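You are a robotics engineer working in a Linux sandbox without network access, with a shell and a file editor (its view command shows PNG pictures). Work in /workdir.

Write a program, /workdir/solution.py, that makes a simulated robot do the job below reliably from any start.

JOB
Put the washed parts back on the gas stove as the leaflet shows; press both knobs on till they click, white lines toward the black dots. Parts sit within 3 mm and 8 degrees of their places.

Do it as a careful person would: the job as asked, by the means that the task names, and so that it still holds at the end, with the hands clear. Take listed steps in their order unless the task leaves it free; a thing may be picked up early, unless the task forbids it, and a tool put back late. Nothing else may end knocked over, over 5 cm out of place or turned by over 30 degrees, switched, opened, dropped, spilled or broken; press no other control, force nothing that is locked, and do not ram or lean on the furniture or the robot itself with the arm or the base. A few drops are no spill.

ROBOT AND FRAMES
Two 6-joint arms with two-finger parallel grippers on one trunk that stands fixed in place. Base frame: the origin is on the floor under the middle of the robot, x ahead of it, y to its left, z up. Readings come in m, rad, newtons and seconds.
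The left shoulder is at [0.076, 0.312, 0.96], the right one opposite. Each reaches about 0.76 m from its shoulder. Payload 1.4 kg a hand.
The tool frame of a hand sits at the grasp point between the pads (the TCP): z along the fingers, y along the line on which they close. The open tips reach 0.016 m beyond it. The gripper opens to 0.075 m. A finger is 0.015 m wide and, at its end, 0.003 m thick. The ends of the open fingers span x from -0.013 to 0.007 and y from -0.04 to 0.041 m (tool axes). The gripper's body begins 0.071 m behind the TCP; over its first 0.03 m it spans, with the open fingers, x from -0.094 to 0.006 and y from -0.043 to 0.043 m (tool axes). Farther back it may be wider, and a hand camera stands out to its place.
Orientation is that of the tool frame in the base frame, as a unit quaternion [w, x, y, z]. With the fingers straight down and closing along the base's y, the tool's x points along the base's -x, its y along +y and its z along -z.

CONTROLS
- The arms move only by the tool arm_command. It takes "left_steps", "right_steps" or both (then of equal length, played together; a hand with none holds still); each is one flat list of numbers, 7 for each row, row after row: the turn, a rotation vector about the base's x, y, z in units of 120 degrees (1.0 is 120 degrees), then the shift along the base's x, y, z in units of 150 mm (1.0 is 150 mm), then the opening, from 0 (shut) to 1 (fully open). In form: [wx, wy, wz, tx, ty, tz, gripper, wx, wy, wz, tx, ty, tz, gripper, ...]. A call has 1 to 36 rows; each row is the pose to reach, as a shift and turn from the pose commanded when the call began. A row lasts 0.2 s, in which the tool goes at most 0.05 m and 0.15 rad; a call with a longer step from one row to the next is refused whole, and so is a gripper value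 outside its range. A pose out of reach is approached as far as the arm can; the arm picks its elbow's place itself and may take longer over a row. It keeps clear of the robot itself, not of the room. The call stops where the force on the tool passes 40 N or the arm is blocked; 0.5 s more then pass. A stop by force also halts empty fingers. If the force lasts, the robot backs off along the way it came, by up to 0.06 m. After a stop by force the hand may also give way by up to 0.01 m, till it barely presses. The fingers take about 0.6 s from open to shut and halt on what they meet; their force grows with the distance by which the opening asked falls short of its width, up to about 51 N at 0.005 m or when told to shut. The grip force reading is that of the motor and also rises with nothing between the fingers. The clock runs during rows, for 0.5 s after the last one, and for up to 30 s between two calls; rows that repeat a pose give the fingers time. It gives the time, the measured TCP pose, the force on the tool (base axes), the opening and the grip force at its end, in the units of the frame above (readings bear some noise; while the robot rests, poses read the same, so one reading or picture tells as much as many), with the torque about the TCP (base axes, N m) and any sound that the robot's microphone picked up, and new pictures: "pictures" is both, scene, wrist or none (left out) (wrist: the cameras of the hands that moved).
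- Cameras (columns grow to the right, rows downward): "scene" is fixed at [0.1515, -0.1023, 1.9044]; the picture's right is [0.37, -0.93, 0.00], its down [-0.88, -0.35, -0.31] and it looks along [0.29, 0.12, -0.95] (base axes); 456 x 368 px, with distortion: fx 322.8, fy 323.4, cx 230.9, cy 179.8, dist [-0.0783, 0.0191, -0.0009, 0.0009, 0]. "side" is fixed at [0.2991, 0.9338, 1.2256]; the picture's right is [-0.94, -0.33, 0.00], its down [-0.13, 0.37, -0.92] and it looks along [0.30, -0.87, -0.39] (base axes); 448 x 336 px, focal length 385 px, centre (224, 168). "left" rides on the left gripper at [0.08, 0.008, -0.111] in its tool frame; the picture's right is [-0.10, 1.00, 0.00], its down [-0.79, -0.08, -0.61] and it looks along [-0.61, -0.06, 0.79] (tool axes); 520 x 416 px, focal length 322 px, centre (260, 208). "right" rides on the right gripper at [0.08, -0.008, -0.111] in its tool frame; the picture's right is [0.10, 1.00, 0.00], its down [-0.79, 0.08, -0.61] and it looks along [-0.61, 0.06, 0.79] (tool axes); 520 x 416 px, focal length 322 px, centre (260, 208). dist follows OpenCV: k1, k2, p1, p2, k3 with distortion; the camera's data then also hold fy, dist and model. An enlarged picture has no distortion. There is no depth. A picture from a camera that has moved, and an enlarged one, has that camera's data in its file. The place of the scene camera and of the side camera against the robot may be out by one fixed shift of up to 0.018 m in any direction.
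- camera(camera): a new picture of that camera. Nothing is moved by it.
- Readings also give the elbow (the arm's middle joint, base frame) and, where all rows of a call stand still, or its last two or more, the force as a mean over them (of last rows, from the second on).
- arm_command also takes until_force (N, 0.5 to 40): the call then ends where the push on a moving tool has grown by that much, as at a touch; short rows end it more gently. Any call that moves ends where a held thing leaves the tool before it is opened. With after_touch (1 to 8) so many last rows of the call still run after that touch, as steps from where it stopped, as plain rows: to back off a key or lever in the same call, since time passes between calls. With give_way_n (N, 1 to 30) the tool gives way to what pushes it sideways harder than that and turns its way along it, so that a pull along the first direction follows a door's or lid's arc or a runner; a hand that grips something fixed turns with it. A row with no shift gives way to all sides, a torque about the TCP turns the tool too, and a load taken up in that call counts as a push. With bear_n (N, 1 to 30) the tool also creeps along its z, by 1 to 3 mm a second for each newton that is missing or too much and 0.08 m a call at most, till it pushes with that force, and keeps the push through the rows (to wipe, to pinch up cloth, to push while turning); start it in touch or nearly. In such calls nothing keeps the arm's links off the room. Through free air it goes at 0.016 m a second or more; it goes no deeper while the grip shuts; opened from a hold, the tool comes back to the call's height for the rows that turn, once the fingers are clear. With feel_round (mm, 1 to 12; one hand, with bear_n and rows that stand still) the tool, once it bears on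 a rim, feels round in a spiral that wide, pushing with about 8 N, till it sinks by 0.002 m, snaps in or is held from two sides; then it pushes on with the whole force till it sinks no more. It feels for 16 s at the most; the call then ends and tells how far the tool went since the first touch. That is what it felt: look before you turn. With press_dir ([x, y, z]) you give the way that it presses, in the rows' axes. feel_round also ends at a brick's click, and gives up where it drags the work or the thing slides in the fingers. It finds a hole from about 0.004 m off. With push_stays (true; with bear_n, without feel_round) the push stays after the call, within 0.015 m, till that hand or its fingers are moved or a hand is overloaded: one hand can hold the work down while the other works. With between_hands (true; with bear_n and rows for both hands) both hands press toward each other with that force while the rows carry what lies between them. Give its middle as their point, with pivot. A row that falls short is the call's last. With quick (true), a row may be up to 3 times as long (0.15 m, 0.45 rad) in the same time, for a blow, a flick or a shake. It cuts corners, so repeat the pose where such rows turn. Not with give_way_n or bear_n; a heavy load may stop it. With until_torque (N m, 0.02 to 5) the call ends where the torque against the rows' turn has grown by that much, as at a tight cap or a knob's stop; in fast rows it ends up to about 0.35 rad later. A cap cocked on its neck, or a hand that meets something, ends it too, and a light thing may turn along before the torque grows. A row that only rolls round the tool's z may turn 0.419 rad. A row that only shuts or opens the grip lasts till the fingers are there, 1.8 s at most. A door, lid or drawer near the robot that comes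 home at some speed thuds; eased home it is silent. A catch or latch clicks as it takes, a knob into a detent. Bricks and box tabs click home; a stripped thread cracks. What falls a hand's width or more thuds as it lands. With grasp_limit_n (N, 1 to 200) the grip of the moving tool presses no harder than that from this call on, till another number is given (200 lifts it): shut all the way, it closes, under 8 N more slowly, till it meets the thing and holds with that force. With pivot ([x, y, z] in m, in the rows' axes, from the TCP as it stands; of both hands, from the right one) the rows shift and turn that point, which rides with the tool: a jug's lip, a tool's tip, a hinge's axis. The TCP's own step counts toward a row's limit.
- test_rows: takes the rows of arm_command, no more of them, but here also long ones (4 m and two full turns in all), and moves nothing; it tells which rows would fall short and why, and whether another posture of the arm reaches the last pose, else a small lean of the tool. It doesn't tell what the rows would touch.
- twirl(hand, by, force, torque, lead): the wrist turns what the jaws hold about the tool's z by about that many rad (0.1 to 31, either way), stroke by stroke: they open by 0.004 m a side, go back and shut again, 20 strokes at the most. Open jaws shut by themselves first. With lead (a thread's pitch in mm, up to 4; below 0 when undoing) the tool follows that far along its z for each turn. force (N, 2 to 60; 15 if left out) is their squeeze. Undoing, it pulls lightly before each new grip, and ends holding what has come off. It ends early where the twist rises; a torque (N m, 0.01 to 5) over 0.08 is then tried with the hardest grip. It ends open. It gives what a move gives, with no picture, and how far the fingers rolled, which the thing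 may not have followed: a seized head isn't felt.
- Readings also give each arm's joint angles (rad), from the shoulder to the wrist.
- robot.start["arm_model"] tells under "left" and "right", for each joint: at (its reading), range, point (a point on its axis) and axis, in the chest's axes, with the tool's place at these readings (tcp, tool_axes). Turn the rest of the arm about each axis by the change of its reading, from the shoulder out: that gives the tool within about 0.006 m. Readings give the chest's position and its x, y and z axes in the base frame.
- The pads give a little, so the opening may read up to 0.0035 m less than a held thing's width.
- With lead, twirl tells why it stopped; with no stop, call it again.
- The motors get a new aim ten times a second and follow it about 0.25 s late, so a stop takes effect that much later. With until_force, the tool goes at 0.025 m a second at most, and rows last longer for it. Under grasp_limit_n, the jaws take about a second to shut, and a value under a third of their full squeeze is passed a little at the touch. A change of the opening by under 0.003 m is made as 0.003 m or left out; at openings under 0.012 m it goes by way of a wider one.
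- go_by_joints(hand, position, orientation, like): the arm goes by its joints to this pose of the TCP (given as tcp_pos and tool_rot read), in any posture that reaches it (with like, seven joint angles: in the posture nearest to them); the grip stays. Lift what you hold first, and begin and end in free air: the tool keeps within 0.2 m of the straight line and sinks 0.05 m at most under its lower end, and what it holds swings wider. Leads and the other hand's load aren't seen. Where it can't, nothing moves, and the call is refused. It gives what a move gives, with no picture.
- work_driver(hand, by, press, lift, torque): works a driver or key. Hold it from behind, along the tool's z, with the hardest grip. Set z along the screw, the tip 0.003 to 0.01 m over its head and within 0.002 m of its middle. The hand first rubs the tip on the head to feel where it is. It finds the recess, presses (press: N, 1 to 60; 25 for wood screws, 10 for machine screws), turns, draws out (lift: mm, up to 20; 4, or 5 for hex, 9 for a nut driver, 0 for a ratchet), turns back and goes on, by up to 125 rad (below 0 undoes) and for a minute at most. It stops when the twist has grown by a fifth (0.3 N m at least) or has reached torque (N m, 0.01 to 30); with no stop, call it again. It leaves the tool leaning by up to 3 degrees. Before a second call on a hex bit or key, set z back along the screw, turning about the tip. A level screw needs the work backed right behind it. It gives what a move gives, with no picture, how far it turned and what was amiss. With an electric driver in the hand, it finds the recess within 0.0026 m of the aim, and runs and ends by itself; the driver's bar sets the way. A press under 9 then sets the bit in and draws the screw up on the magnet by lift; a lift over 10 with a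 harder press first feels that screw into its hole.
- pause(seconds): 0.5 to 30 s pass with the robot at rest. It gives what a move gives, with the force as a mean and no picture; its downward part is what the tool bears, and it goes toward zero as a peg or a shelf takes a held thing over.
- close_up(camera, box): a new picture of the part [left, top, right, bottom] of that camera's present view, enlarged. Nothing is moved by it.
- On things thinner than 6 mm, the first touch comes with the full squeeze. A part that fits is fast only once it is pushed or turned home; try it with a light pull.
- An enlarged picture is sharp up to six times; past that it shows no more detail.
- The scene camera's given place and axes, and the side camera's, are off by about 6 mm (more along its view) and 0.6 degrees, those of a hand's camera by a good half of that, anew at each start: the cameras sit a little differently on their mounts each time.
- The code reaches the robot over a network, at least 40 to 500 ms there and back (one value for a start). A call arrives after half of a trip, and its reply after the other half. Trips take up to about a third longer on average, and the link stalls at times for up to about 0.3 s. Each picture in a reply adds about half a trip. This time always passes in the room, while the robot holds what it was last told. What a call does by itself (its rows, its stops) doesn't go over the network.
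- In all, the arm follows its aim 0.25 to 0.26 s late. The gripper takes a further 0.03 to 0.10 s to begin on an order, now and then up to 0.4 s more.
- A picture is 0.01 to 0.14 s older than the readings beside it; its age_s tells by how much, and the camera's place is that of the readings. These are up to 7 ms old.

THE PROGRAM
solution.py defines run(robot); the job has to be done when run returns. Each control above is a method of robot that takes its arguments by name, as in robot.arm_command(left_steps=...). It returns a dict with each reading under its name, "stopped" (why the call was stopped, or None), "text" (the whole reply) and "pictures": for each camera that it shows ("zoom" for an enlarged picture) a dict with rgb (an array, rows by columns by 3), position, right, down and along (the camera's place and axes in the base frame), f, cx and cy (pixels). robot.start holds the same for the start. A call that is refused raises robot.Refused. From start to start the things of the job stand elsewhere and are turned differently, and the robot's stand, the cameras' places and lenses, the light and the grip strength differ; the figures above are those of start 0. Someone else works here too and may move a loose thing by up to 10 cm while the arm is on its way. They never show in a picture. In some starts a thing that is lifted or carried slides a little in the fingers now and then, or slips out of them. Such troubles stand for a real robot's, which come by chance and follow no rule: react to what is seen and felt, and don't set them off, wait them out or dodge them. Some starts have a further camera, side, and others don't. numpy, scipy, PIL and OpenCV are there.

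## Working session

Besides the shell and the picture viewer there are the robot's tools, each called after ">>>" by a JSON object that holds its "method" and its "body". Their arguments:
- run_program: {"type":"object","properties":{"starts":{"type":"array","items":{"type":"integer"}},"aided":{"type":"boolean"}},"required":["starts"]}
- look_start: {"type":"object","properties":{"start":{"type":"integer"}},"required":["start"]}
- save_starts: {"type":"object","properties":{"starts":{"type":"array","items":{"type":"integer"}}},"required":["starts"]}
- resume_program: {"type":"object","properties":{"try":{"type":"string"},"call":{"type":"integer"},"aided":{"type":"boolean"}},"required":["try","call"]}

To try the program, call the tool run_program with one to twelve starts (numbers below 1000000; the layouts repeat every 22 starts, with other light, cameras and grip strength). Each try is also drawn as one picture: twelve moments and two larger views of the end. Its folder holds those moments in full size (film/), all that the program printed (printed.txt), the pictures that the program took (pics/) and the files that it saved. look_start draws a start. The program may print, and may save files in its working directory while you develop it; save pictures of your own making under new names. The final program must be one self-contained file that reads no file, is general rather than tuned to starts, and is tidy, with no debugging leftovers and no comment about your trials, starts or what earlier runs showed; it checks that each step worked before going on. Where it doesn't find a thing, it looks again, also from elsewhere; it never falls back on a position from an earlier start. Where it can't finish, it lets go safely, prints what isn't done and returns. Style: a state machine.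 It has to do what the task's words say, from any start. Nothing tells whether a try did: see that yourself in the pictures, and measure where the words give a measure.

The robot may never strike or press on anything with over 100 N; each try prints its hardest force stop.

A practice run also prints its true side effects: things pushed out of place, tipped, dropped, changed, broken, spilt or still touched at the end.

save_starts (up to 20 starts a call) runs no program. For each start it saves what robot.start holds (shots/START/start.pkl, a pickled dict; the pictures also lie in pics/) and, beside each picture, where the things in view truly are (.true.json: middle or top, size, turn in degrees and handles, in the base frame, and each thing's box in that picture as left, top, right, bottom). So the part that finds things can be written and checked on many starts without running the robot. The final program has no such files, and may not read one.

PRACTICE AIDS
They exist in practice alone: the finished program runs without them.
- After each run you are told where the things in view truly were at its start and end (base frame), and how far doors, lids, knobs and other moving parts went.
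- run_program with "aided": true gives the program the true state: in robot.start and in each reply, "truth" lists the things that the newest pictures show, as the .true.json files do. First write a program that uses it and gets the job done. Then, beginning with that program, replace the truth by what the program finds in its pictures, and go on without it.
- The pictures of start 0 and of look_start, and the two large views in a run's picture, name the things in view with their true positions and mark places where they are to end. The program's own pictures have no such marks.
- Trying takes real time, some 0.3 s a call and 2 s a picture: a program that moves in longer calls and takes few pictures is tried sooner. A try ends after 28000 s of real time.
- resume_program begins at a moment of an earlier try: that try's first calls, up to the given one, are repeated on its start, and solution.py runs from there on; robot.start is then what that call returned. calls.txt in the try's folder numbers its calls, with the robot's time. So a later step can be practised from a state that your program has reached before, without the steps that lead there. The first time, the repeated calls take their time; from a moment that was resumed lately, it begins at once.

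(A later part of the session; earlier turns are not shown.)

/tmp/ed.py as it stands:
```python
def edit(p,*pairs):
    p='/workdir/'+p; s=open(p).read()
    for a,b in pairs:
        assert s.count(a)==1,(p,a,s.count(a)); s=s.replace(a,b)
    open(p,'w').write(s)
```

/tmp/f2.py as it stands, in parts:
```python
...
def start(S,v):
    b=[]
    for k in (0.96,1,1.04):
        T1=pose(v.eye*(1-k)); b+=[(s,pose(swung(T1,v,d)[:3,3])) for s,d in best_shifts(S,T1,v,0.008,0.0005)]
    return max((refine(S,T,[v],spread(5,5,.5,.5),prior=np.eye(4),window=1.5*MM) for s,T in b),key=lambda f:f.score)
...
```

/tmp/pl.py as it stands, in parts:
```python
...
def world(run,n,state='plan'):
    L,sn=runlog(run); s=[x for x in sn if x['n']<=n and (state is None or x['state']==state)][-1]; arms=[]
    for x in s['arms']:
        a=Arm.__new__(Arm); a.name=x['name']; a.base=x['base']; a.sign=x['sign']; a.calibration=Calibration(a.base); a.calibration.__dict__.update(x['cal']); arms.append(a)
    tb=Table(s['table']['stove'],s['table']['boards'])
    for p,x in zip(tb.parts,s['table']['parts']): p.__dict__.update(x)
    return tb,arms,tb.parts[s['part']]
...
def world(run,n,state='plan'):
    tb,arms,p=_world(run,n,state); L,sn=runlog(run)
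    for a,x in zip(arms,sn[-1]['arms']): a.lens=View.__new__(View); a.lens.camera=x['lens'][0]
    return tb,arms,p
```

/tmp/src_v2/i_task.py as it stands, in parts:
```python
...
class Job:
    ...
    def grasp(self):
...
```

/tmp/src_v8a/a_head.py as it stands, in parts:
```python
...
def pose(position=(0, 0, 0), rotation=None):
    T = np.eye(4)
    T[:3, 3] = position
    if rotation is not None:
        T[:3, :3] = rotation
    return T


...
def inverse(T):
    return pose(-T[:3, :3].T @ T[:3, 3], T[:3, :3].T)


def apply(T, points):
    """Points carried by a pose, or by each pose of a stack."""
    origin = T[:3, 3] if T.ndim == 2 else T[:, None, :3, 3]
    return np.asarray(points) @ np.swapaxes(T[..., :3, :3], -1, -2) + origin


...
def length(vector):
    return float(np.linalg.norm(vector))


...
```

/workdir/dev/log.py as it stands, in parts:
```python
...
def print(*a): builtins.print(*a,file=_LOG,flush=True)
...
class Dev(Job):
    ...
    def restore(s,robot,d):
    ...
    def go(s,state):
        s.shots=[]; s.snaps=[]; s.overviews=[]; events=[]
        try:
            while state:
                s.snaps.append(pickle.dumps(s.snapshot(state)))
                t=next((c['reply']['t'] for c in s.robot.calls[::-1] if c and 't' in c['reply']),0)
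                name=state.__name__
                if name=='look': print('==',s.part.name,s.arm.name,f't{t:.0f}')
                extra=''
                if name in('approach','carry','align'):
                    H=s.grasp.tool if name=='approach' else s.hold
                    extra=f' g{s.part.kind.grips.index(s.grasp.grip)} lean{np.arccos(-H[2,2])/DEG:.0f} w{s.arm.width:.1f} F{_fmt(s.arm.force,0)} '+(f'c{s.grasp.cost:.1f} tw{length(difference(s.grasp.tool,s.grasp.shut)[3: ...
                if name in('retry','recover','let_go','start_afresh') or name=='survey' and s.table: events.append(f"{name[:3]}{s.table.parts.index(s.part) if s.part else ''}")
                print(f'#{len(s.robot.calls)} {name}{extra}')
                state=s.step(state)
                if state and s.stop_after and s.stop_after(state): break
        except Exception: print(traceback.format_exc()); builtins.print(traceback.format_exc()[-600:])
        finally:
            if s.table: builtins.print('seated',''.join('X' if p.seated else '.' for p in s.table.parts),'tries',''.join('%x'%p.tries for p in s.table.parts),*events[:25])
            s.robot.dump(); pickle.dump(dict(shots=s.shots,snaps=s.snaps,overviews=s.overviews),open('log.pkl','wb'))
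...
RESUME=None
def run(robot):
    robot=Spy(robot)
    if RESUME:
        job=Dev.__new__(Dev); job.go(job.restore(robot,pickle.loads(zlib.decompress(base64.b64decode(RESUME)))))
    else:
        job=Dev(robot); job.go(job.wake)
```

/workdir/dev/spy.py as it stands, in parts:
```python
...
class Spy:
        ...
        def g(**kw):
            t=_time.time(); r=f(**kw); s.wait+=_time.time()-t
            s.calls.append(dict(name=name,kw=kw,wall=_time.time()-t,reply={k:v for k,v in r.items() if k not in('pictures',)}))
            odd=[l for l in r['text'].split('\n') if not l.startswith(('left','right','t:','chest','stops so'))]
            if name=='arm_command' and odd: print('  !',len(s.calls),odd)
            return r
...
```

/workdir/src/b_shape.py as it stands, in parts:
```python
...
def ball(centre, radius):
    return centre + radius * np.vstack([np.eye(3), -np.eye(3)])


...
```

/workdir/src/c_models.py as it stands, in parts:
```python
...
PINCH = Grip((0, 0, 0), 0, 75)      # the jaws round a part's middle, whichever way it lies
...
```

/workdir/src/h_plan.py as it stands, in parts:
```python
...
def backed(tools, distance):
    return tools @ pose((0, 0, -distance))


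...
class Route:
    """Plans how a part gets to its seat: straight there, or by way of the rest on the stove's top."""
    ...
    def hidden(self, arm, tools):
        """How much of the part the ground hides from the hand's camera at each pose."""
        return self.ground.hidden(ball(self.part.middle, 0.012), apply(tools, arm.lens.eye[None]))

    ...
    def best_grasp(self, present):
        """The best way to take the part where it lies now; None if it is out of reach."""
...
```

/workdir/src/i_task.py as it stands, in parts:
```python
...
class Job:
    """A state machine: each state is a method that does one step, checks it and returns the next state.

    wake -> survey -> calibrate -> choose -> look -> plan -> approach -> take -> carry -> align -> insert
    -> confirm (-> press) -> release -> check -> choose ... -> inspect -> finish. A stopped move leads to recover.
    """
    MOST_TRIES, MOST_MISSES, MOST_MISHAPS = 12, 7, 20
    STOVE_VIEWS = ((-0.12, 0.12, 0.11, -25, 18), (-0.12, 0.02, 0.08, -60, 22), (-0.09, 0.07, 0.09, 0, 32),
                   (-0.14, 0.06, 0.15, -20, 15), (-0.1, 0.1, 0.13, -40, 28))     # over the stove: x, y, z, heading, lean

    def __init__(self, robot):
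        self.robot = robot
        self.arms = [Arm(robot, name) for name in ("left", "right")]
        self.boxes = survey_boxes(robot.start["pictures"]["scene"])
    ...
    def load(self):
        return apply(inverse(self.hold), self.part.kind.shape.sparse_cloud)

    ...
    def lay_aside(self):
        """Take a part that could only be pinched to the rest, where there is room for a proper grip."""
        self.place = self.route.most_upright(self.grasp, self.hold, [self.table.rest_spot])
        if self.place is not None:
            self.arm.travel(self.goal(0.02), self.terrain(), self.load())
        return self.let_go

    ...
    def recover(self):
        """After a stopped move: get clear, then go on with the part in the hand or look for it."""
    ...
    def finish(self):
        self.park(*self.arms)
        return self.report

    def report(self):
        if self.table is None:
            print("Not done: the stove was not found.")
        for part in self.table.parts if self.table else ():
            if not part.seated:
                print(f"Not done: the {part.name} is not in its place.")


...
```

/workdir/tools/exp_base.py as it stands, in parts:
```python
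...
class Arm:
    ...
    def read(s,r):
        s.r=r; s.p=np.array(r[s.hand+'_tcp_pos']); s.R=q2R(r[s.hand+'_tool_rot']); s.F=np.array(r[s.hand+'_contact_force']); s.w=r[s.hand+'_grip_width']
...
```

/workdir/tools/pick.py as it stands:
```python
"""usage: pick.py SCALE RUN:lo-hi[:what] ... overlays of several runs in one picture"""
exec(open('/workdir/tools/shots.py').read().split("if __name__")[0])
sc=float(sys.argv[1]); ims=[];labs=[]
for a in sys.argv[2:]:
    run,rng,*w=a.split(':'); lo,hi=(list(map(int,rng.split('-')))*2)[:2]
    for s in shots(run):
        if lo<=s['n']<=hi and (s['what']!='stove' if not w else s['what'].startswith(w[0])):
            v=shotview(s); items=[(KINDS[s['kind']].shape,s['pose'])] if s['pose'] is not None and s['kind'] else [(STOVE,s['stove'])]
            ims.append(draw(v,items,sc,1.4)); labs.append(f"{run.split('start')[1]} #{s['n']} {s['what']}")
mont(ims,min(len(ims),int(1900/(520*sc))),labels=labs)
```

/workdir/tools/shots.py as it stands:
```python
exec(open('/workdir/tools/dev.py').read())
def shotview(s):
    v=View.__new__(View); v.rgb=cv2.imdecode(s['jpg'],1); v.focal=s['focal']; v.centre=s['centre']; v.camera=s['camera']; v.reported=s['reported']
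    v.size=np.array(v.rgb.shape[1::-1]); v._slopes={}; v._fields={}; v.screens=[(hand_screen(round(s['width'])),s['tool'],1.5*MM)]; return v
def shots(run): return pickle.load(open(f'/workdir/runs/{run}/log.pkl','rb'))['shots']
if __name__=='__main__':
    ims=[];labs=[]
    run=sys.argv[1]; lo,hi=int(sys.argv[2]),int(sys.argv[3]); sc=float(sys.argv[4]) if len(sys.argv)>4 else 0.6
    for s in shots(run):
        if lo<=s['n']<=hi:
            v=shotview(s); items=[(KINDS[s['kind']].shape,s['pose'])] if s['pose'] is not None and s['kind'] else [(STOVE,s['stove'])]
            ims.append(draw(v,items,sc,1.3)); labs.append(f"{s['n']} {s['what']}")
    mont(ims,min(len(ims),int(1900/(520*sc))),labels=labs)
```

```bash
cd /workdir && cat src/f_arm.py; cat /tmp/s16.py; cat /tmp/pl.py; cat dev/drop.py
```

```text
# ---------------------------------------------------------------- the arms

class Posture:
    """The joints of an arm that put its tool at a pose, or at each pose of a stack."""
    UPPER_ARM, FOREARM, FULL_STRETCH = 0.264, np.hypot(0.245, 0.06), 0.506

    def __init__(self, base, T):
        self.base, self.tool = base, T
        x, y, z = (T[..., :3, k] for k in range(3))
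        self.wrist = T[..., :3, 3] - 0.044 * x - 0.1663 * z
        away = self.wrist - base
        self.azimuth = np.arctan2(away[..., 1], away[..., 0])
        self.out = np.stack([np.cos(self.azimuth), np.sin(self.azimuth), 0 * self.azimuth], -1)
        self.across = np.cross(UP, self.out)
        self.side = np.arcsin(np.clip(np.sum(z * self.across, -1), -1, 1))
        self.pitch = np.arctan2(np.sum(z * self.out, -1), -z[..., 2])
        self.hinge = self.in_plane(self.pitch)
        self.roll = np.arctan2(np.sum(self.hinge * y, -1), -np.sum(self.hinge * x, -1))
        radial = np.hypot(away[..., 0], away[..., 1]) - 0.02 - 0.074 * np.sin(self.pitch)
        height = away[..., 2] + 0.074 * np.cos(self.pitch)
        self.stretch = np.hypot(radial, height)
        self.rise = np.arctan2(height, radial)
        self.upper_rise = self.rise + self.corner(self.UPPER_ARM, self.FOREARM)
        self.bend = self.rise - self.corner(self.FOREARM, self.UPPER_ARM) - np.arctan2(0.06, 0.245) + np.pi / 2 - self.pitch

    def in_plane(self, rise):
        return np.cos(rise)[..., None] * self.out + np.sin(rise)[..., None] * UP

    def corner(self, near, far):
        return np.arccos(np.clip((near ** 2 + self.stretch ** 2 - far ** 2) / (2 * near * self.stretch), -1, 1))

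    def strain(self):
        """Zero for an easy posture, about one for each limit that is near, infinite beyond one."""
        nearness = np.stack([(self.stretch - 0.45) / (self.FULL_STRETCH - 0.45), (0.26 - self.stretch) / 0.06,
                             (abs(self.roll) - 1.5) / 0.47, (abs(self.bend) - 1.2) / 0.22, (abs(self.side) - 0.6) / 0.6])
        return np.where(nearness.max(0) > 1, np.inf, np.sum(np.maximum(nearness, 0) ** 3, 0))

    def error_rates(self):
        """How the tool's true pose departs from the reading for each unit of each known kind of error."""
        tcp, R = self.tool[..., :3, 3], self.tool[..., :3, :3]
        shoulder = self.base + 0.02 * self.out
        level = [0 * tcp + axis for axis in np.eye(3)]
        pitches = [shoulder, shoulder + self.UPPER_ARM * self.in_plane(self.upper_rise),
                   shoulder + self.stretch[..., None] * self.in_plane(self.rise)]
        loaded = [(point, self.across) for point in pitches] + [(self.wrist, self.hinge)]
        weight = tcp + R @ (-0.044, 0, -0.11)

        def swing(point, axis):
            return np.concatenate([np.cross(axis, tcp - point), axis], -1)

        def slide(axis):
            return np.concatenate([axis, 0 * axis], -1)

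        rates = [swing(*joint) for joint in loaded + [(self.wrist, R[..., 2])]]
        rates += [swing(point, axis) * np.sum(np.cross(UP, weight - point) * axis, -1)[..., None] / 0.4 for point, axis in loaded]
        for point, axes in ((self.base, level), (tcp, [R[..., k] for k in range(3)]), (tcp, level)):
            rates += [slide(axis) for axis in axes] + [swing(point, axis) for axis in axes]
        return np.stack(rates, -1)


def wrist_rotation(azimuth, pitch, side, roll):
    return Rotation.from_euler("ZYX", [azimuth, -pitch, side]).as_matrix() @ np.diag([-1.0, 1.0, -1.0]) @ about_z(roll)


def facing(position, heading, lean):
    """A tool pose with level jaws and fingers that lean toward the heading."""
    return pose(position, wrist_rotation(heading, lean, 0, 0))


class Calibration:
    """Learns from landmarks how an arm's true pose differs from its readings (a Kalman filter).

    The errors are offsets and sag of the joints, a shift and turn of the arm's base and of its tool,
    and play, which holds only until the arm has moved on.
    """
    PLAY = spread(1.0, 0.6, 0.15, 0.2)
    FIRST_DOUBT = np.diag(np.r_[np.array([1.2, 1.2, 2.5, 1.5, 1.5, 0.4, 0.4, 0.4, 0.4]) * DEG,
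                                spread(20, 25, 1.5, 1.2), spread(3, 3, 0.5, 1.2), PLAY] ** 2)

    def __init__(self, base):
        self.base = base
        self.errors = np.r_[np.zeros(5), np.full(4, 0.5 * DEG), np.zeros(18)]
        self.doubt = self.FIRST_DOUBT.copy()

    def true(self, reading):
        return nudged(reading, Posture(self.base, reading).error_rates() @ self.errors)

    def reading(self, true, rounds=3):
        reading = true
        for _ in range(rounds):
            reading = nudged(true, -Posture(self.base, reading).error_rates() @ self.errors)
        return reading

    def covariance(self, reading):
        rates = Posture(self.base, reading).error_rates()
        return rates @ self.doubt @ rates.T

    def distrust(self):
        self.doubt += 0.25 * self.FIRST_DOUBT

    def forget_play(self, distance):
        keep = np.r_[np.ones(21), np.full(6, np.exp(-distance / 0.15))]
        self.errors *= keep
        self.doubt *= np.outer(keep, keep)
        self.doubt[21:, 21:] += np.diag(self.PLAY ** 2) * (1 - keep[-1] ** 2)

    def learn(self, reading, true, noise):
        rates = Posture(self.base, reading).error_rates()
        gain = self.doubt @ rates.T @ np.linalg.inv(rates @ self.doubt @ rates.T + noise)
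        self.errors += gain @ (difference(true, reading) - rates @ self.errors)
        self.doubt -= gain @ rates @ self.doubt
        self.doubt = (self.doubt + self.doubt.T) / 2


class Mishap(Exception):
    """A move did not end as it should: the arm was stopped, or what it held has gone."""

    def __init__(self, arm, why):
        super().__init__(why)
        self.arm = arm


class Arm:
    """One arm. Poses given to it and by it are true poses in the world, not readings."""
    ROW_SHIFT, ROW_TURN = 0.04, 0.13

    def __init__(self, robot, name):
        self.robot, self.name = robot, name
        self.sign = 1 if name == "left" else -1
        self.base = np.array(robot.start["chest position"]) + (0.06, 0.3 * self.sign, 0)
        self.calibration = Calibration(self.base)
        self.reading = None
        self.clicked = False    # whether a click was heard since this was last cleared
        self.swaying = False
        self.take(robot.start)
        self.command = self.reading
        self.opening = 75.0
        self.lens = View(robot.start["pictures"][name], inverse(self.reading))
        self.mount = np.eye(4)

    def take(self, reply):
        w, x, y, z = reply[f"{self.name}_tool_rot"]
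        before, self.reading = self.reading, pose(reply[f"{self.name}_tcp_pos"], Rotation.from_quat([x, y, z, w]).as_matrix())
        if before is not None:
            step = difference(self.reading, before)
            self.calibration.forget_play(length(step[:3]) + 0.15 * length(step[3:]))
        self.clicked |= any(sound in str(reply.get("heard")) for sound in ("snap", "click"))
        self.width = reply[f"{self.name}_grip_width"] / MM
        self.force = np.array(reply[f"{self.name}_contact_force"])

    @property
    def tool(self):
        return self.calibration.true(self.reading)

    @property
    def lag(self):
        """How far the arm rests above its command: it grows as the hand presses down on something."""
        return self.reading[2, 3] - self.command[2, 3]

    @property
    def loaded(self):
        return self.opening == 0 and self.width > 2.5

    def bearing(self, point):
        return np.arctan2(*(point - self.base)[1::-1])

    def strain(self, tools):
        return Posture(self.base, self.calibration.reading(tools, 1)).strain()

    # -- moving

    def play(self, commands, opening=None, **options):
        """Send poses as rows."""
        self.opening = self.opening if opening is None else opening
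        self.swaying = True
        while commands:
            rows = []
            for command in commands[:36]:
                step = difference(command, self.command)
                if length(step[3:]) > 2.0:
                    break
                rows.append([*step[3:] / (120 * DEG), *step[:3] / 0.15, min(self.opening / 75, 1.0)])
            try:
                reply = self.robot.arm_command(**{f"{self.name}_steps": np.ravel(rows).tolist()}, **options)
            except self.robot.Refused as refusal:
                raise Mishap(self, str(refusal)) from refusal
            self.take(reply)
            self.command, commands = commands[len(rows) - 1], commands[len(rows):]
            if reply["stopped"]:
                self.command = self.reading
                raise Mishap(self, reply["stopped"])

    def allow_for_sag(self):
        """In free air: count further moves from where the arm has come to rest, if that is far from its command."""
        if length(difference(self.command, self.reading)[:3]) > 5 * MM:
            self.command = self.reading

    def rows(self, start, end, pace):
        step = difference(end, start)
        count = int(np.ceil(max(length(step[:3]) / pace, length(step[3:]) / self.ROW_TURN, 1)))
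        return [blend(start, end, (k + 1) / count) for k in range(count)]

    def within_reach(self, reading):
        """The pose kept off the shoulder, and leaned and drawn back toward it, as far as it has to be."""
        away = (reading[:3, 3] - self.base) * (1, 1, 0)
        reading = shifted(reading, away * max(0.21 / length(away) - 1, 0))
        for _ in range(2):
            posture = Posture(self.base, reading)
            too_far = max(posture.stretch - Posture.FULL_STRETCH - 0.003, 0) / np.cos(posture.rise)
            reading = nudged(reading, np.r_[-too_far * posture.out, -max(posture.bend - 1.43, 0) * posture.across])
        return reading

    def move(self, tool, pace=0.02, **options):
        """Go to a pose in a straight line."""
        commands = self.rows(self.command, self.within_reach(self.calibration.reading(tool)), pace)
        self.play(commands + commands[-1:], **options)

    def nudge(self, step, pace=0.01):
        self.play(self.rows(self.command, nudged(self.command, step), pace))

    def miss(self, tool):
        """The step from where the hand rests to a pose."""
        return difference(self.calibration.reading(tool), self.reading)

    def settle(self, tool, tolerance, tries):
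        """Correct the command until the soft joints really rest at the pose, or the hand bears on something."""
        for _ in range(tries):
            miss = self.miss(tool)
            if length(miss[:3]) < tolerance and length(miss[3:]) < 0.6 * DEG or miss[2] < 0 and self.force[2] > 14:
                return
            self.nudge(miss)

    def sink(self, tool, tries):
        """Settle from above without turning back up, so that the joints' friction keeps its direction."""
        for _ in range(tries):
            miss = self.miss(tool)
            if length(miss[:2]) < 0.6 * MM and -1.5 * MM < miss[2] < 2 * MM and length(miss[3:]) < 0.5 * DEG:
                return
            miss[2] = np.clip(0.6 * miss[2], -6 * MM, 0) if miss[2] < 2 * MM else miss[2]
            self.nudge(miss)
            self.trace("sink", tool)  #D
            if length(difference(self.command, self.reading)[:3]) > 13 * MM:
                raise Mishap(self, "something holds the hand back")

    def trace(self, what, goal):  #D
        print(f"      {what}", (difference(self.tool, goal) / spread(1, 1, 1, 1)).round(1), "lag", (difference(self.command, self.reading)[:3] / MM).round(1), "F", self.force.round())  #D
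  #D
    def grip(self, opening):
        self.play([self.command] * 2, opening)

    def travel(self, goal, terrain, load=np.zeros((0, 3)), opening=None):
        """Go to a pose in an arch over the terrain, with the points of what the hand carries."""
        points = np.vstack([hand_cloud(round(max(self.width, opening or 0))), load])
        ends = self.command, self.within_reach(self.calibration.reading(goal))
        angles = [np.array([p.azimuth, p.pitch, p.side, p.roll]) for p in (Posture(self.base, end) for end in ends)]
        run = ends[1][:3, 3] - ends[0][:3, 3]
        count = int(max(length(run) / 0.03, length(angles[1] - angles[0]) / 0.11)) + 2
        shares = np.linspace(0, 1, count)
        path = np.array([pose(ends[0][:3, 3] + s * run, wrist_rotation(*(angles[0] + s * (angles[1] - angles[0])))) for s in shares])
        for _ in range(3):
            lifts = np.maximum(terrain.lift(apply(self.calibration.true(path), points)) + 12 * MM, 0)
            path[:, 2, 3] = arch(path[:, 2, 3] + lifts)
            path = np.array([self.within_reach(T) for T in path])
        commands = [self.command]
        for index, command in enumerate([*path, ends[1]]):
            gap = difference(command, commands[-1])
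            if length(gap) > 1e-4:
                commands += self.rows(commands[-1], command, self.ROW_SHIFT)
                if index in (0, count - 1):
                    commands.append(command)
        self.play(commands[1:] + [ends[1]], opening)
        self.allow_for_sag()

    # -- seeing

    def aim(self, views, screens=()):
        """Place pictures just taken by the hand's camera in the world, behind the hand and other screens."""
        tool = self.tool
        for view in views:
            view.camera = tool @ self.mount @ inverse(self.reading) @ view.reported
            view.screens = [(hand_screen(round(self.width)), tool, 1.5 * MM), *screens]
        return views

    def steady(self):
        """Let the soft arm come to rest, so that its camera is where the readings put it."""
        if self.swaying:
            self.take(self.robot.pause(seconds=1.3))
            self.swaying = False

    def picture(self):
        self.steady()
        return self.robot.camera(camera=self.name)["pictures"][self.name]

    def close_up(self, points):
        """An enlarged picture of the region that holds these points of the world."""
        self.steady()
        lens = self.lens
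        pixels = lens.project(apply(inverse(self.tool @ self.mount), points))
        half = lens.size / 2 * np.clip((np.ptp(pixels, axis=0) / lens.size).max(), 1 / 6, 1)
        middle = np.clip((pixels.min(0) + pixels.max(0)) / 2, half, lens.size - half)
        return self.robot.close_up(camera=self.name, box=np.r_[middle - half, middle + half].tolist())["pictures"]["zoom"]

    def learn(self, landmark, seen, covariance):
        """Take into account that a landmark of known pose was seen elsewhere."""
        tool = self.tool
        carry = lever(tool[:3, 3] - landmark[:3, 3])
        self.calibration.learn(self.reading, landmark @ inverse(seen) @ tool, carry @ covariance @ carry.T)

    def doubt_at(self, point):
        """Covariance of the pose in which the camera sees a thing at this point."""
        carry = lever(point - self.tool[:3, 3])
        return carry @ self.calibration.covariance(self.reading) @ carry.T

    def find_mount(self):
        """Learn how the camera really sits from where it sees the open fingers; true if it does see them."""
        fingers = finger_edges(round(self.width))
        view = View(self.picture(), inverse(self.reading))
        starts = []
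        for depth in (0.93, 0.965, 1.0, 1.035, 1.07):
            T = pose(view.eye * (1 - depth))
            starts += [pose(swung(T, view, shift)[:3, 3]) for _, shift in best_shifts(fingers, T, view, 10 * MM, 0.5 * MM)]
        fit = max((refine(fingers, T, [view], spread(5, 5, 0.4, 0.4), np.eye(4), 1.5 * MM) for T in starts), key=lambda f: f.score)
        print(f"  mount {self.name} s{fit.score:.2f}", (difference(fit.pose, np.eye(4)) / spread(1, 1, 1, 1)).round(1))  #D
        if fit.score > 0.45:
            self.mount = inverse(fit.pose)
        return fit.score > 0.45


def arch(heights):
    """The lowest profile without a dip that stays above the heights."""
    rising = np.maximum.accumulate(heights)
    falling = np.maximum.accumulate(heights[::-1])[::-1]
    return np.minimum(rising, falling)


exec(open('/tmp/pl.py').read())
for run,n,k in (('025_start2',539,0),('025_start3',583,1),('025_start3',613,1),('025_start5',806,0),('025_start5',893,0),('024_start3',718,1)):
    tb,arms,p=world(run,n,'plan'); t=time.time(); r=Route(tb,arms,p); g=r.best_grasp(None); t=time.time()-t
    print(run,n,apply(inverse(tb.stove),p.middle).round(3),'axis',p.pose[:3,2].round(2),'grasp',g and (p.kind.grips.index(g.grip),round(g.cost,1)),round(t,1),'s')
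    g=r.pinch(arms[k])
    if g:
        W=p.pose@g.tool; pl=r.most_upright(g,g.tool,[tb.rest_spot])
        print('   pinch',round(g.cost,1),'open',round(g.opening),'z',W[:3,2].round(2),'y',W[:3,1].round(2),'room',(r.around.clearance(apply(W,hand_cloud(round(g.opening))))/MM).round(1),'rest tilt',None if pl is None else round(tilt_of(pl)/DEG),(pl@g.tool)[:3,2].round(2))
    else: print('   no pinch')
exec(open('/tmp/ovl.py').read())
def world(run,n,state='plan'):
    L,sn=runlog(run); s=[x for x in sn if x['n']<=n and (state is None or x['state']==state)][-1]; arms=[]
    for x in s['arms']:
        a=Arm.__new__(Arm); a.name=x['name']; a.base=x['base']; a.sign=x['sign']; a.calibration=Calibration(a.base); a.calibration.__dict__.update(x['cal']); arms.append(a)
    tb=Table(s['table']['stove'],s['table']['boards'])
    for p,x in zip(tb.parts,s['table']['parts']): p.__dict__.update(x)
    return tb,arms,tb.parts[s['part']]
_world=world
def world(run,n,state='plan'):
    tb,arms,p=_world(run,n,state); L,sn=runlog(run)
    for a,x in zip(arms,sn[-1]['arms']): a.lens=View.__new__(View); a.lens.camera=x['lens'][0]
    return tb,arms,p

_Base=Dev
_play=Arm.play
def _dropping_play(self,commands,opening=None,**options):
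    share=getattr(self,'drop_at',None)
    if share is None: return _play(self,commands,opening,**options)
    self.drop_at=None; k=int(np.clip(share*len(commands),1,min(len(commands)-1,30))); cmds=commands[:k+2]; rows=[]
    if any(length(difference(c,self.command)[3:])>2 for c in cmds): return _play(self,commands,opening,**options)
    for j,c in enumerate(cmds):
        step=difference(c,self.command); rows.append([*step[3:]/(120*DEG),*step[:3]/0.15,0 if j<k else min((self.width+12)/75,1)])
    self.swaying=True; self.take(self.robot.arm_command(**{f'{self.name}_steps':np.ravel(rows).tolist()})); self.command=self.reading
    print(f'DROP at row {k} of {len(commands)}',self.reading[:3,3].round(3))
    if self.width>30 or True: self.opening=self.width; self.play([self.command]*2)
    self.opening=0; self.width=0.0
    raise Mishap(self,'practice drop')
Arm.play=_dropping_play
class Dev(_Base):
    """practice only: lets go of some parts in mid-carry, to exercise the recovery"""
    MOST_MISHAPS=30
    dropped=None
    def carry(s):
        if s.dropped is None: s.dropped=[]; s.rng=np.random.default_rng(int(abs(s.robot.start['left_tcp_pos'][0])*1e5))
        k=s.table.parts.index(s.part)
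        if k not in s.dropped:
            s.dropped.append(k)
            if s.rng.random()<0.55: s.arm.drop_at=s.rng.uniform(0.1,0.95)
        return _Base.carry(s)
    def choose(s):
        for p in s.table.parts:
            if not p.seated and p.tries>=s.MOST_TRIES-2: print('GAVE UP',p.name); builtins.print('GAVE UP',p.name); return s.finish
        return _Base.choose(s)
```

```bash
cd /workdir && cat > /tmp/s17.py <<'E'
exec(open('/tmp/pl.py').read())
tb,arms,p=world('025_start2',539,'plan'); r=Route(tb,arms,p); g=r.best_grasp(None)
W=p.pose@g.tool; B=backed(W,0.033); S=inverse(tb.stove)
print('mid',apply(S,p.middle).round(3),'axis',(S@p.pose)[:3,2].round(2),'arm',g.arm.name,'z',(S@W)[:3,2].round(2),'y',(S@W)[:3,1].round(2),'eye',apply(S@B,g.arm.lens.eye).round(3),'hidden',r.hidden(g.arm,B[None]))
print(ball(p.middle,0.012).shape)
E
python /tmp/s17.py; grep -n "def ball" -A6 src/b_shape.py; sed -n '/^#539/,+30p' runs/025_start2/log.txt | cut -c1-150
```

```text
mid [-0.084  0.199 -0.058] axis [-0.   -0.76 -0.65] arm left z [-0.   -0.64 -0.77] y [ 1.  0. -0.] eye [-0.076  0.367  0.013] hidden [0.]
(6, 3)
10:def ball(centre, radius):
11-    return centre + radius * np.vstack([np.eye(3), -np.eye(3)])
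12-
13-
14-class Shape:
15-    """A rigid thing as edges to look for and solids that hide them. Built in millimetres."""
16-
#539 plan
#539 approach g4 lean130 w75.0 F[0 -0 2] c25.8 tw0
  #542 approach s0.19 m-13 [-3.8 9.3 7.5 -2.2 -1.0 0.0] tilt128
  #542 second look s0.29 m4 [-8.3 21.0 -4.3 -97.4 -1.0 -5.3] tilt33
#543 choose
== gas knob of the left burner left t1142
#543 look
  #547 look s0.71 m53 [1.6 -0.6 0.7 -1.3 -137.2 -116.2] tilt130
  #547 drop 0.6
#547 plan
#547 approach g4 lean130 w75.0 F[-2 2 0] c25.8 tw0
  #551 approach s0.17 m-14 [-1.1 8.1 7.7 -0.7 -1.0 1.0] tilt130
  #551 second look s0.43 m6 [-6.3 19.9 29.0 8.1 8.8 5.2] tilt138
#552 choose
== gas knob of the left burner left t1205
#552 look
  #555 look s0.68 m72 [-2.1 -0.4 0.1 -0.6 -0.6 -0.4] tilt130
  #555 drop 0.5
#555 plan
#555 approach g4 lean130 w75.0 F[7 -3 4] c25.7 tw0
  #558 approach s0.76 m17 [3.2 25.8 22.1 -4.7 -1.4 0.5] tilt125
#558 take
      take [ 0.4  0.  -0.4 -0.1 -0.  -0. ] lag [-0.1  0.7  2.9] F [-6.  2.  2.]
#564 choose
== gas knob of the left burner left t1250
#564 look
  #567 look s0.67 m75 [-2.7 -25.6 -22.6 0.7 -141.8 -109.8] tilt131
  #567 drop -0.0
#567 plan
#567 approach g4 lean130 w75.0 F[2 -2 1] c26.8 tw0
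  #570 approach s0.17 m-13 [-3.3 9.8 8.2 -2.7 -0.2 0.3] tilt128
```

```bash
cd /workdir && rm -f view/m.png; python tools/pick.py 0.8 025_start2:538-551 && ls view/m.png
```

```text
view/m.png
```

View /workdir/view/m.png

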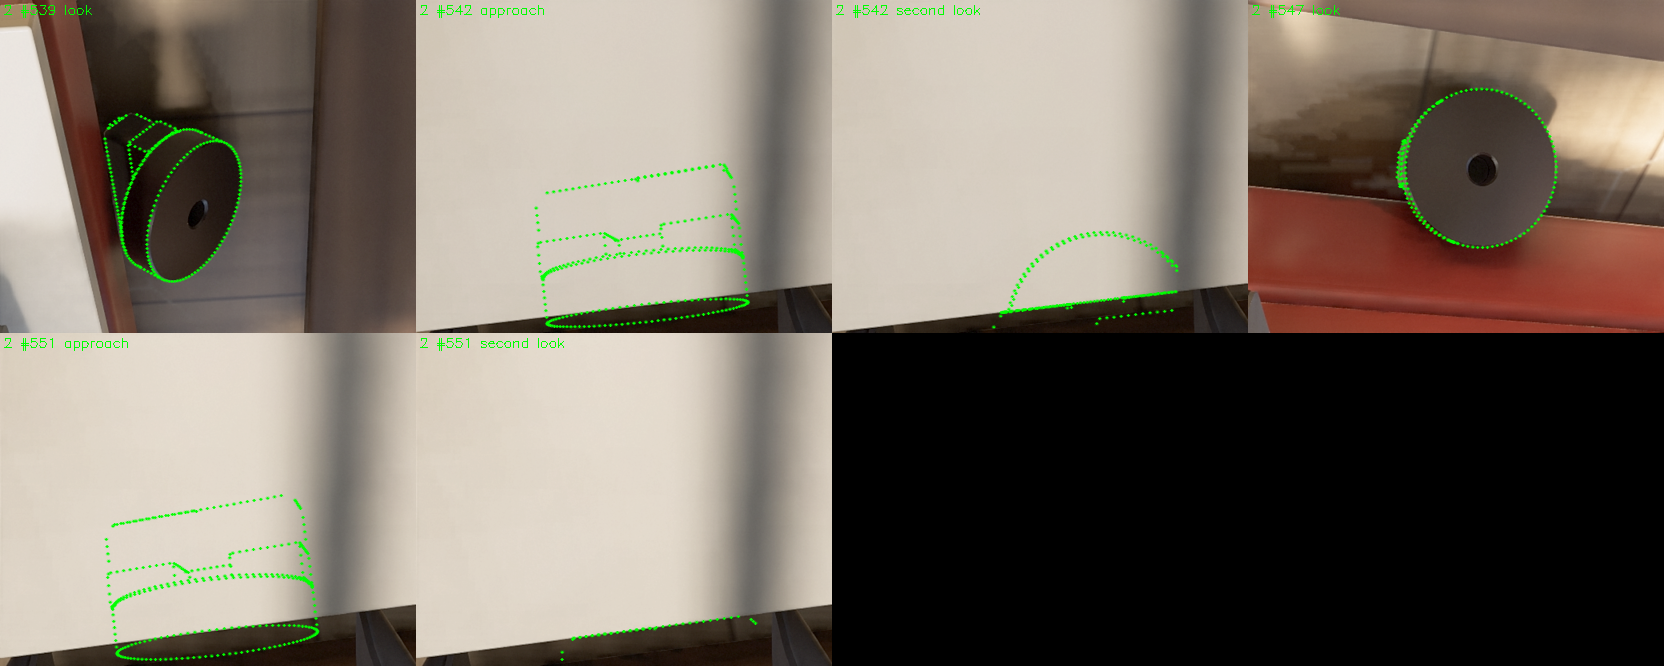

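```bash
cd /workdir && cat tools/res.py dev/spy.py tools/replan.py; ls runs | tail -30 | tr '\n' ' '; sed -n '/^#579/,+14p' runs/025_start3/log.txt | cut -c1-150;  sed -n '/^#802/,+14p' runs/025_start5/log.txt | cut -c1-150
```

```text
"""usage: res.py RUN CALL [state]: write dev/resume.py from the snapshot at that call"""
import sys,pickle,base64,zlib,cv2
L=pickle.load(open(f'/workdir/runs/{sys.argv[1]}/log.pkl','rb'))
S=[pickle.loads(b) for b in L['snaps']]
S=[d for d in S if d['n']==int(sys.argv[2]) and (len(sys.argv)<4 or d['state']==sys.argv[3])][0]
if L['overviews']:
    o=dict(L['overviews'][0]); o['png']=cv2.imencode('.jpg',cv2.imdecode(o['png'],1),[1,90])[1]; S['first']=o
print(S['state']); open('/workdir/dev/resume.py','w').write('RESUME=%r\n'%base64.b64encode(zlib.compress(pickle.dumps(S))))
import pickle, time as _time
np.set_printoptions(precision=4,suppress=True,linewidth=200)
class Spy:
    def __init__(s,robot):
        s.robot=robot; s.start=robot.start; s.Refused=robot.Refused; s.calls=[]; s.t0=_time.time(); s.wait=0
    def __getattr__(s,name):
        f=getattr(s.robot,name)
        def g(**kw):
            t=_time.time(); r=f(**kw); s.wait+=_time.time()-t
            s.calls.append(dict(name=name,kw=kw,wall=_time.time()-t,reply={k:v for k,v in r.items() if k not in('pictures',)}))
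            odd=[l for l in r['text'].split('\n') if not l.startswith(('left','right','t:','chest','stops so'))]
            if name=='arm_command' and odd: print('  !',len(s.calls),odd)
            return r
        return g
    def dump(s):
        pickle.dump(s.calls,open('calls.pkl','wb')); print('wall',round(_time.time()-s.t0),'waited',round(s.wait),'cpu',round(_time.process_time()))
"""usage: replan.py RUNDIR...: plan each part again from the pose at which it was first seen from close by"""
exec(open('/workdir/tools/dev.py').read())
def short(k): w=k.name.split(); return w[0][0]+w[-1][:3]
for d in sys.argv[1:]:
    snaps=[pickle.loads(s) for s in pickle.load(open(d+'/log.pkl','rb'))['snaps']]; row=[]; done=set()
    for sn in snaps:
        if sn['state']!='plan' or sn['part'] in done: continue
        done.add(sn['part']); arms=[]
        for x in sn['arms']:
            a=Arm.__new__(Arm); a.name=x['name']; a.base=x['base']; a.sign=x['sign']; a.calibration=Calibration(a.base); a.calibration.__dict__.update(x['cal']); a.lens=View.__new__(View); a.lens.camera=x['lens'][0]; arms.append(a)
        tb=Table(sn['table']['stove'],sn['table']['boards'])
        for p,x in zip(tb.parts,sn['table']['parts']): p.__dict__.update(x)
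        p=tb.parts[sn['part']]; txt=short(p.kind)
        for leg in range(3):
            r=Route(tb,arms,p); g=r.best_grasp(None)
            if g is None: txt+=' NONE'; break
            pl=r.best_place(g,g.shut,('seat','rest'))
            txt+=f" {g.arm.name[0].upper()}{p.kind.grips.index(g.grip)}{chr(116)*(g.twist!=(0,0))}:{np.arccos(-g.shut[2,2])/DEG:.0f}"
            p.pose=pl[1]
            if pl[0]=='seat': break
        row.append(txt)
    print(d.split('start')[1],'|'.join(row),flush=True)
023_start56 023_start57 023_start58 023_start59 023_start60 023_start61 024_start1 024_start12 024_start13 024_start15 024_start16 024_start17 024_start19 024_start2 024_start3 024_start5 024_start6 024_start8 025_start0 025_start10 025_start13 025_start19 025_start2 025_start3 025_start4 025_start5 025_start6 025_start7 025_start8 025_start9 
```

```bash
cd /workdir && grep -n "^#5[78][0-9]" runs/025_start3/log.txt | head -20 | cut -c1-120; grep -n "^#\(79\|80\)[0-9]" runs/025_start5/log.txt | head -20| cut -c1-120; grep -n "^#5[3][0-9]" runs/025_start2/log.txt | head -20| cut -c1-120; tail -3 runs/025_start3/calls.txt | cut -c1-200; sed -n 578,586p runs/025_start3/calls.txt | cut -c1-150
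```

```text
548:#570 survey
552:#580 calibrate
553:#580 choose
555:#580 look
558:#583 plan
559:#583 survey
702:#791 survey
706:#803 calibrate
707:#803 choose
709:#803 look
712:#806 plan
713:#806 survey
499:#536 calibrate
500:#536 choose
502:#536 look
505:#539 plan
506:#539 approach g4 lean130 w75.0 F[0 -0 2] c25.8 tw0
746 1885.6 s close_up
747 1885.8 s close_up
748 1886.0 s close_up
578 1034.4 s close_up
579 1034.6 s close_up
580 1034.8 s close_up
581 1069.1 s arm_command
582 1071.1 s pause
583 1071.2 s close_up
584 1095.8 s arm_command
585 1096.0 s close_up
586 1096.2 s close_up
```

```bash
cd /workdir && python - <<'E'
exec(open('/tmp/ed.py').read())
edit('dev/log.py',
("extra=f' g{s.part.kind.grips.index(s.grasp.grip)} lean","extra=f' g{(*s.part.kind.grips,PINCH).index(s.grasp.grip)} lean"),
("""        job=Dev.__new__(Dev); job.go(job.restore(robot,pickle.loads(zlib.decompress(base64.b64decode(RESUME)))))""",
"""        ds=[pickle.loads(zlib.decompress(base64.b64decode(r))) for r in RESUME]
        d=min(ds,key=lambda d: sum(length(a['reading'][:3,3]-robot.start[a['name']+'_tcp_pos']) for a in d['arms']))
        job=Dev.__new__(Dev); job.go(job.restore(robot,d))"""))
edit('src/i_task.py',
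("""    -> confirm (-> press) -> release -> check -> choose ... -> inspect -> finish. A stopped move leads to recover.
""","""    -> confirm (-> press) -> release -> check -> choose ... -> inspect -> finish -> report.
    A part that does not go in leads to retry, a stopped move to recover, a hemmed-in part to lay_aside.
"""))
open('tools/res.py','w').write('''"""usage: res.py RUN:CALL[:state]...: write dev/resume.py from the snapshots at these calls"""
import sys,pickle,base64,zlib,cv2
out=[]
for arg in sys.argv[1:]:
    run,n,*state=arg.split(':')
    L=pickle.load(open(f'/workdir/runs/{run}/log.pkl','rb'))
    S=[pickle.loads(b) for b in L['snaps']]
    S=[d for d in S if d['n']==int(n) and (not state or d['state']==state[0])][0]
    if L['overviews']:
        o=dict(L['overviews'][0]); o['png']=cv2.imencode('.jpg',cv2.imdecode(o['png'],1),[1,90])[1]; S['first']=o
    print(S['state'],list(S['rest'])); out.append(base64.b64encode(zlib.compress(pickle.dumps(S))))
open('/workdir/dev/resume.py','w').write('RESUME=%r\\n'%out)
''')
E
python tools/res.py 025_start3:580:choose 025_start5:803:choose 025_start2:536:choose; ls -la dev/resume.py; ./build.sh dev/spy.py dev/log.py dev/resume.py
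(python tools/replan.py runs/020_start* > /tmp/rp5.txt 2>&1 &) ; timeout 560 python tools/replan.py runs/023_start* > /tmp/rp6.txt 2>&1
```

```text
choose ['boxes', 'hold', 'place', 'place_name', 'clearest', 'stuck_at', 'mishaps', 'fresh_starts', 'inspections', 'misses', 'glances', 'dropped', 'rng']
choose ['boxes', 'hold', 'place', 'place_name', 'clearest', 'stuck_at', 'mishaps', 'fresh_starts', 'inspections', 'misses', 'glances', 'dropped', 'rng']
choose ['boxes', 'hold', 'place', 'place_name', 'clearest', 'stuck_at', 'mishaps', 'fresh_starts', 'inspections', 'misses', 'glances', 'dropped', 'rng']
-rw-r--r-- 1 agent agent 524227 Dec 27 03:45 dev/resume.py
2273 solution.py
```

```bash
cd /workdir && sleep 20; cat /tmp/rp5.txt /tmp/rp6.txt | cut -c1-200; echo; diff <(cat /tmp/rp3.txt /tmp/rp4.txt | sort) <(cat /tmp/rp5.txt /tmp/rp6.txt| sort) | grep -c '^>'
```

```text
22 lbod L0:45|sbod R0:45|lcro R0:50|scro R1:40|lcap L0:45|scap R0:40|psup L0:65|psup R0:55|gkno L2:35|gkno R1:25
36 lbod L0:35 L0:45|sbod R0:40|lcro R0:45|scro L1:35 R1:35|lcap L0:45|scap R1:15 R0:35|psup L0:35|psup R0:50|gkno L1:30|gkno R1:15
39 lbod L0:40 L0:45|sbod R0:40|lcro R1:45|scro R1:35|lcap L0:45|scap R0:35|psup L0:40|psup R0:45|gkno L0:25|gkno R1:5
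40 lbod L0:40 R0:45|sbod R0:40|lcro R1:45|scro R1:35|lcap L1:45|scap R0:35|psup L0:50|psup R0:45|gkno L0:30|gkno R1:5
41 lbod L0:45 R0:45|sbod R0:40|lcro R0:45|scro L1:45 R1:35|lcap R1:45|scap R0:35|psup L0:50|psup R0:40|gkno R0:55 R1:30|gkno R1:15
42 lbod L0:45|sbod R0:40|lcro R1:45|scro L1:40 R1:35|lcap R0:45|scap R0:35|psup L0:45|psup R0:55|gkno L0:30|gkno R0t:10
44 lbod L0:45|sbod R0:45|lcro R0:50|scro R1:40|lcap L0:45|scap R0:40|psup L0:65|psup R0:55|gkno L2:35|gkno R1:25
45 lbod L0:35|sbod R0:40|lcro L1:45|scro L0:50|lcap L1:35|scap R0:40|psup L0:35|psup R0:30|gkno L0:15|gkno R1:25
46 lbod L0:50|sbod R0:35|lcro R0:40|scro L1:45 R1:30|lcap R0:40|scap R0:30|psup L0:50|psup R0t:60|gkno L1:35|gkno R1:40 R1:5
47 lbod L0:45|sbod R0:45|lcro R0:45|scro L1:40 R1:35|lcap L0:45|scap R0:35|psup L0:45|psup R0:35|gkno L0:30|gkno R0:15
48 lbod L0:45|sbod R0:35|lcro R1:45|scro L1:40 R1:35|lcap R1:45|scap R0:35|psup L0:60|psup R0:40|gkno L0:30|gkno R1:15
49 lbod L0:45|sbod R0:35|lcro R1:45|scro R1:50|lcap R1:45|scap R0:35|psup L0:45|psup R0:55|gkno L0:30|gkno R2:70 R0:20
50 lbod L0:30 L0:40|sbod R0:40|lcro R0:50|scro L1:25 R1:40|lcap L0:40|scap R0:40|psup L0:35|psup R0:40|gkno L0:20|gkno R0:15
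51 lbod L0:35 L0:45|sbod R0:40|lcro R1:45|scro L1:35 R1:35|lcap L0:45|scap R0:35|psup L0:45|psup R0:40|gkno L1t:5|gkno R0:15
52 lbod L0:45|sbod R0:40|lcro R0:45|scro L1:30 R1:35|lcap L0:45|scap R0:35|psup L0:50|psup R0:55|gkno L0:20|gkno R0:20
53 lbod L0:45|sbod R0:40|lcro R1:45|scro L1:40 R1:35|lcap R0:45|scap R0:35|psup L0:40|psup R0:60|gkno L0t:25|gkno R1:15
54 lbod L0:45|sbod R0:35|lcro R0:45|scro R1:35|lcap L0:45|scap R0:35|psup L0:55|psup R0:40|gkno L0:30|gkno R1:15
55 lbod L0:45|sbod R0:40|lcro R0:45|scro R1:50|lcap NONE|scap R0:35|psup L0:50|psup R0:30|gkno L0:30|gkno R1t:20
56 lbod L0:40 R0:45|sbod R0:35|lcro R1:45|scro R1:30|lcap R1:45|scap R0:30|psup L0:45|psup R0:45|gkno L0:30|gkno R0:15
57 lbod L0:30 L0:40|sbod R0:45|lcro L1:40|scro L1:25 R1:40|lcap L1:45|scap R0:40|psup L0:60|psup R0:60|gkno L0:20|gkno R1:0
58 lbod L0:35 L0:45|sbod R0:40|lcro R0:45|scro L1:35 R1:35|lcap L0:45|scap R0:30|psup L0:35|psup R0:55|gkno L1:30|gkno R1:15
59 lbod L0:45|sbod R0:35|lcro R0:45|scro L1:40 R1:30|lcap L0:45|scap R0:30|psup L0:60|psup R0:50|gkno L1:30|gkno R1:5
60 lbod L0:45|sbod R0:40|lcro R1:50|scro R1:35|lcap L0:45|scap R0:40|psup L0:60|psup R0:45|gkno L0:25|gkno R1:0
61 lbod L0:40 L0:45|sbod R0:35|lcro R1:45|scro R1:35|lcap L0:45|scap R0:35|psup L0:40|psup R0:45|gkno L0:25|gkno R1:5

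2
```

>>> {"method": "resume_program", "body": {"try": "025_start3", "call": 580}}

```text
start 3: the program ran to its end; ended at 1281 s after 108 calls; force stops 0; side effects: none; picture: runs/026_start3/film.png
truly, at the start (base frame, m): large burner body middle [0.548, 0.284, 0.771], turned -1.0 degrees; large burner crown middle [0.429, -0.482, 0.76], turned -138.0 degrees; large burner cap middle [0.454, 0.159, 0.759], turned -90.0 degrees; pan support middle [0.701, 0.26, 0.775], turned 109.0 degrees; small burner body middle [0.552, -0.389, 0.771], turned 0.0 degrees; small burner crown middle [0.413, 0.305, 0.76], turned -19.0 degrees; small burner cap middle [0.419, -0.256, 0.747], turned 167.0 degrees; pan support middle [0.663, -0.435, 0.781], turned -90.0 degrees; gas knob middle [0.535, 0.176, 0.764], turned -21.0 degrees; gas knob middle [0.486, -0.356, 0.764], turned -123.0 degrees; gas stove middle [0.6, -0.1, 0.784], turned -90.0 degrees; burner parts board middle [0.576, 0.237, 0.75], turned -91.0 degrees
truly, at the end (base frame, m): large burner body middle [0.612, -0.008, 0.808], turned -90.0 degrees; large burner crown middle [0.62, -0.008, 0.827], turned -45.0 degrees; large burner cap middle [0.62, -0.008, 0.836], turned -67.0 degrees; pan support middle [0.622, -0.008, 0.832], turned 90.0 degrees; small burner body middle [0.612, -0.191, 0.808], turned -90.0 degrees; small burner crown middle [0.62, -0.192, 0.827], turned -5.0 degrees; small burner cap middle [0.621, -0.192, 0.836], turned 178.0 degrees; pan support middle [0.621, -0.192, 0.832], turned -90.0 degrees; gas knob middle [0.499, -0.008, 0.824], turned -91.0 degrees; gas knob middle [0.499, -0.192, 0.824], turned -90.0 degrees
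seated XXXXXXXXXX tries 1112221124 let9 sur9
```

```bash
cd /workdir; cut -c1-160 runs/026_start3/log.txt | grep -v "^      " | head -80; cp -r src /tmp/src_v8b
```

```text
#580 choose
== gas knob of the right burner right t0
#580 look
  #583 look s0.77 m66 [-2.3 -4.2 19.1 -112.4 71.8 -33.6] tilt129
  #583 drop -0.6
#583 plan
#583 approach g5 lean134 w75.1 F[-6 -0 0] c0.4 tw0
  #587 approach s0.50 m48 [2.1 3.4 0.5 -0.6 0.5 1.1] tilt130
#587 take
  #593 aside [  0. -10.   0.]
#595 lay_aside
#596 let_go
#599 survey
  #609 stove followed s0.51 m437 [-0.1 -0.0 0.0 0.0 -0.0 0.0]
  searching harder for gas knob
  found gas knob of the right burner s0.55 m51 c39 t89 [-127.   -5.   18.]
#609 calibrate
#609 choose
== gas knob of the right burner right t1097
#609 look
  #613 stove z1 s0.75 m330 [-0.8 1.2 -0.2 0.0 0.1 0.1]
  #613 look s0.79 m93 [1.0 0.3 -0.8 -165.9 -69.8 -0.4] tilt90
  #613 drop -0.9
#613 plan
#613 approach g4 lean100 w75.1 F[0 0 1] c15.9 tw0
  #616 approach s0.87 m97 [-0.0 -1.3 0.5 0.6 0.2 0.2] tilt90
#616 take
  #623 in hand s0.84 m74 [-0.2 -0.0 1.3 -1.5 -0.8 -0.2] tilt90
#623 carry g4 lean100 w34.8 F[-2 -0 -2] 
#624 align g4 lean100 w34.8 F[0 -1 2] rest
  #626 in hand s0.89 m85 [-0.4 -0.6 0.4 -0.4 0.3 -0.6] tilt25
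  #627 stove IGNORED z972 s0.25 m-4 [5.3 -12.3 16.7 -0.7 -5.9 -3.3]
#631 insert
#632 release
#635 choose
== gas knob of the right burner right t1190
#635 look
  #639 stove z1 s0.66 m215 [-0.5 -0.4 -0.2 -0.1 0.1 -0.1]
  #639 look s0.72 m106 [-0.9 -0.3 -7.1 -9.5 -21.8 0.8] tilt0
  #639 drop -0.7
#639 plan
#639 approach g1 lean15 w74.7 F[-5 -2 -1] c1.6 tw0
  #642 approach s0.79 m113 [0.3 -1.5 0.6 -0.0 0.0 0.0] tilt0
#642 take
  #652 in hand s0.86 m108 [0.3 1.2 1.5 0.4 -0.3 0.4] tilt1
#652 carry g1 lean14 w34.0 F[-4 -2 -2] 
#654 align g1 lean14 w34.0 F[4 2 -0] seat
  #656 in hand s0.89 m114 [-1.2 -0.1 0.2 -0.1 0.1 -0.3] tilt1
  #657 stove z10 s0.56 m116 [1.9 -0.2 2.4 0.5 -0.1 -0.1]
#660 align g1 lean14 w34.0 F[-5 -1 1] seat
  #662 in hand s0.89 m112 [-0.0 0.0 -0.1 -0.1 -0.0 0.2] tilt0
  #663 stove z6 s0.54 m110 [0.7 -0.7 -0.3 0.0 -0.1 -0.1]
#663 insert
#667 confirm
  #669 in hand s0.81 m96 [0.2 0.2 0.2 0.1 -0.2 -0.1] tilt0
  #669 gap 0.1 [0.6 0.2 0.1 -0.1 -0.0 -0.2]
#669 press
  ! 672 ['heard: snap']
#672 release
#675 check
  #678 stove z5 s0.57 m90 [-0.7 1.6 0.4 0.2 0.2 0.1]
  #678 placed s0.77 m103 [-0.0 0.2 0.0 -0.8 0.0 -0.0] tilt1
#678 choose
#678 inspect
  #688 stove followed s0.49 m409 [-0.1 -0.0 0.0 0.0 -0.0 -0.0]
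  #688 inspect large burner cap of the left burner s0.71 m83 [-1.9 -0.0 -0.0 0.8 -2.3 0.1]
  #688 inspect small burner cap of the right burner s0.77 m62 [-0.5 0.3 0.1 -0.1 -3.7 -0.4]
  #688 inspect pan support of the left burner s0.70 m693 [0.9 -0.0 0.1 0.2 0.0 0.1]
  #688 inspect pan support of the right burner s0.76 m741 [0.5 -0.1 -0.2 0.1 0.0 0.2]
  #688 inspect gas knob of the left burner s0.64 m82 [0.1 -0.3 0.0 0.5 -0.7 -0.4]
  #688 inspect gas knob of the right burner s0.65 m83 [0.2 0.0 0.0 0.3 -0.3 -0.4]
#688 finish
#688 report
wall 539 waited 343 cpu 199
```

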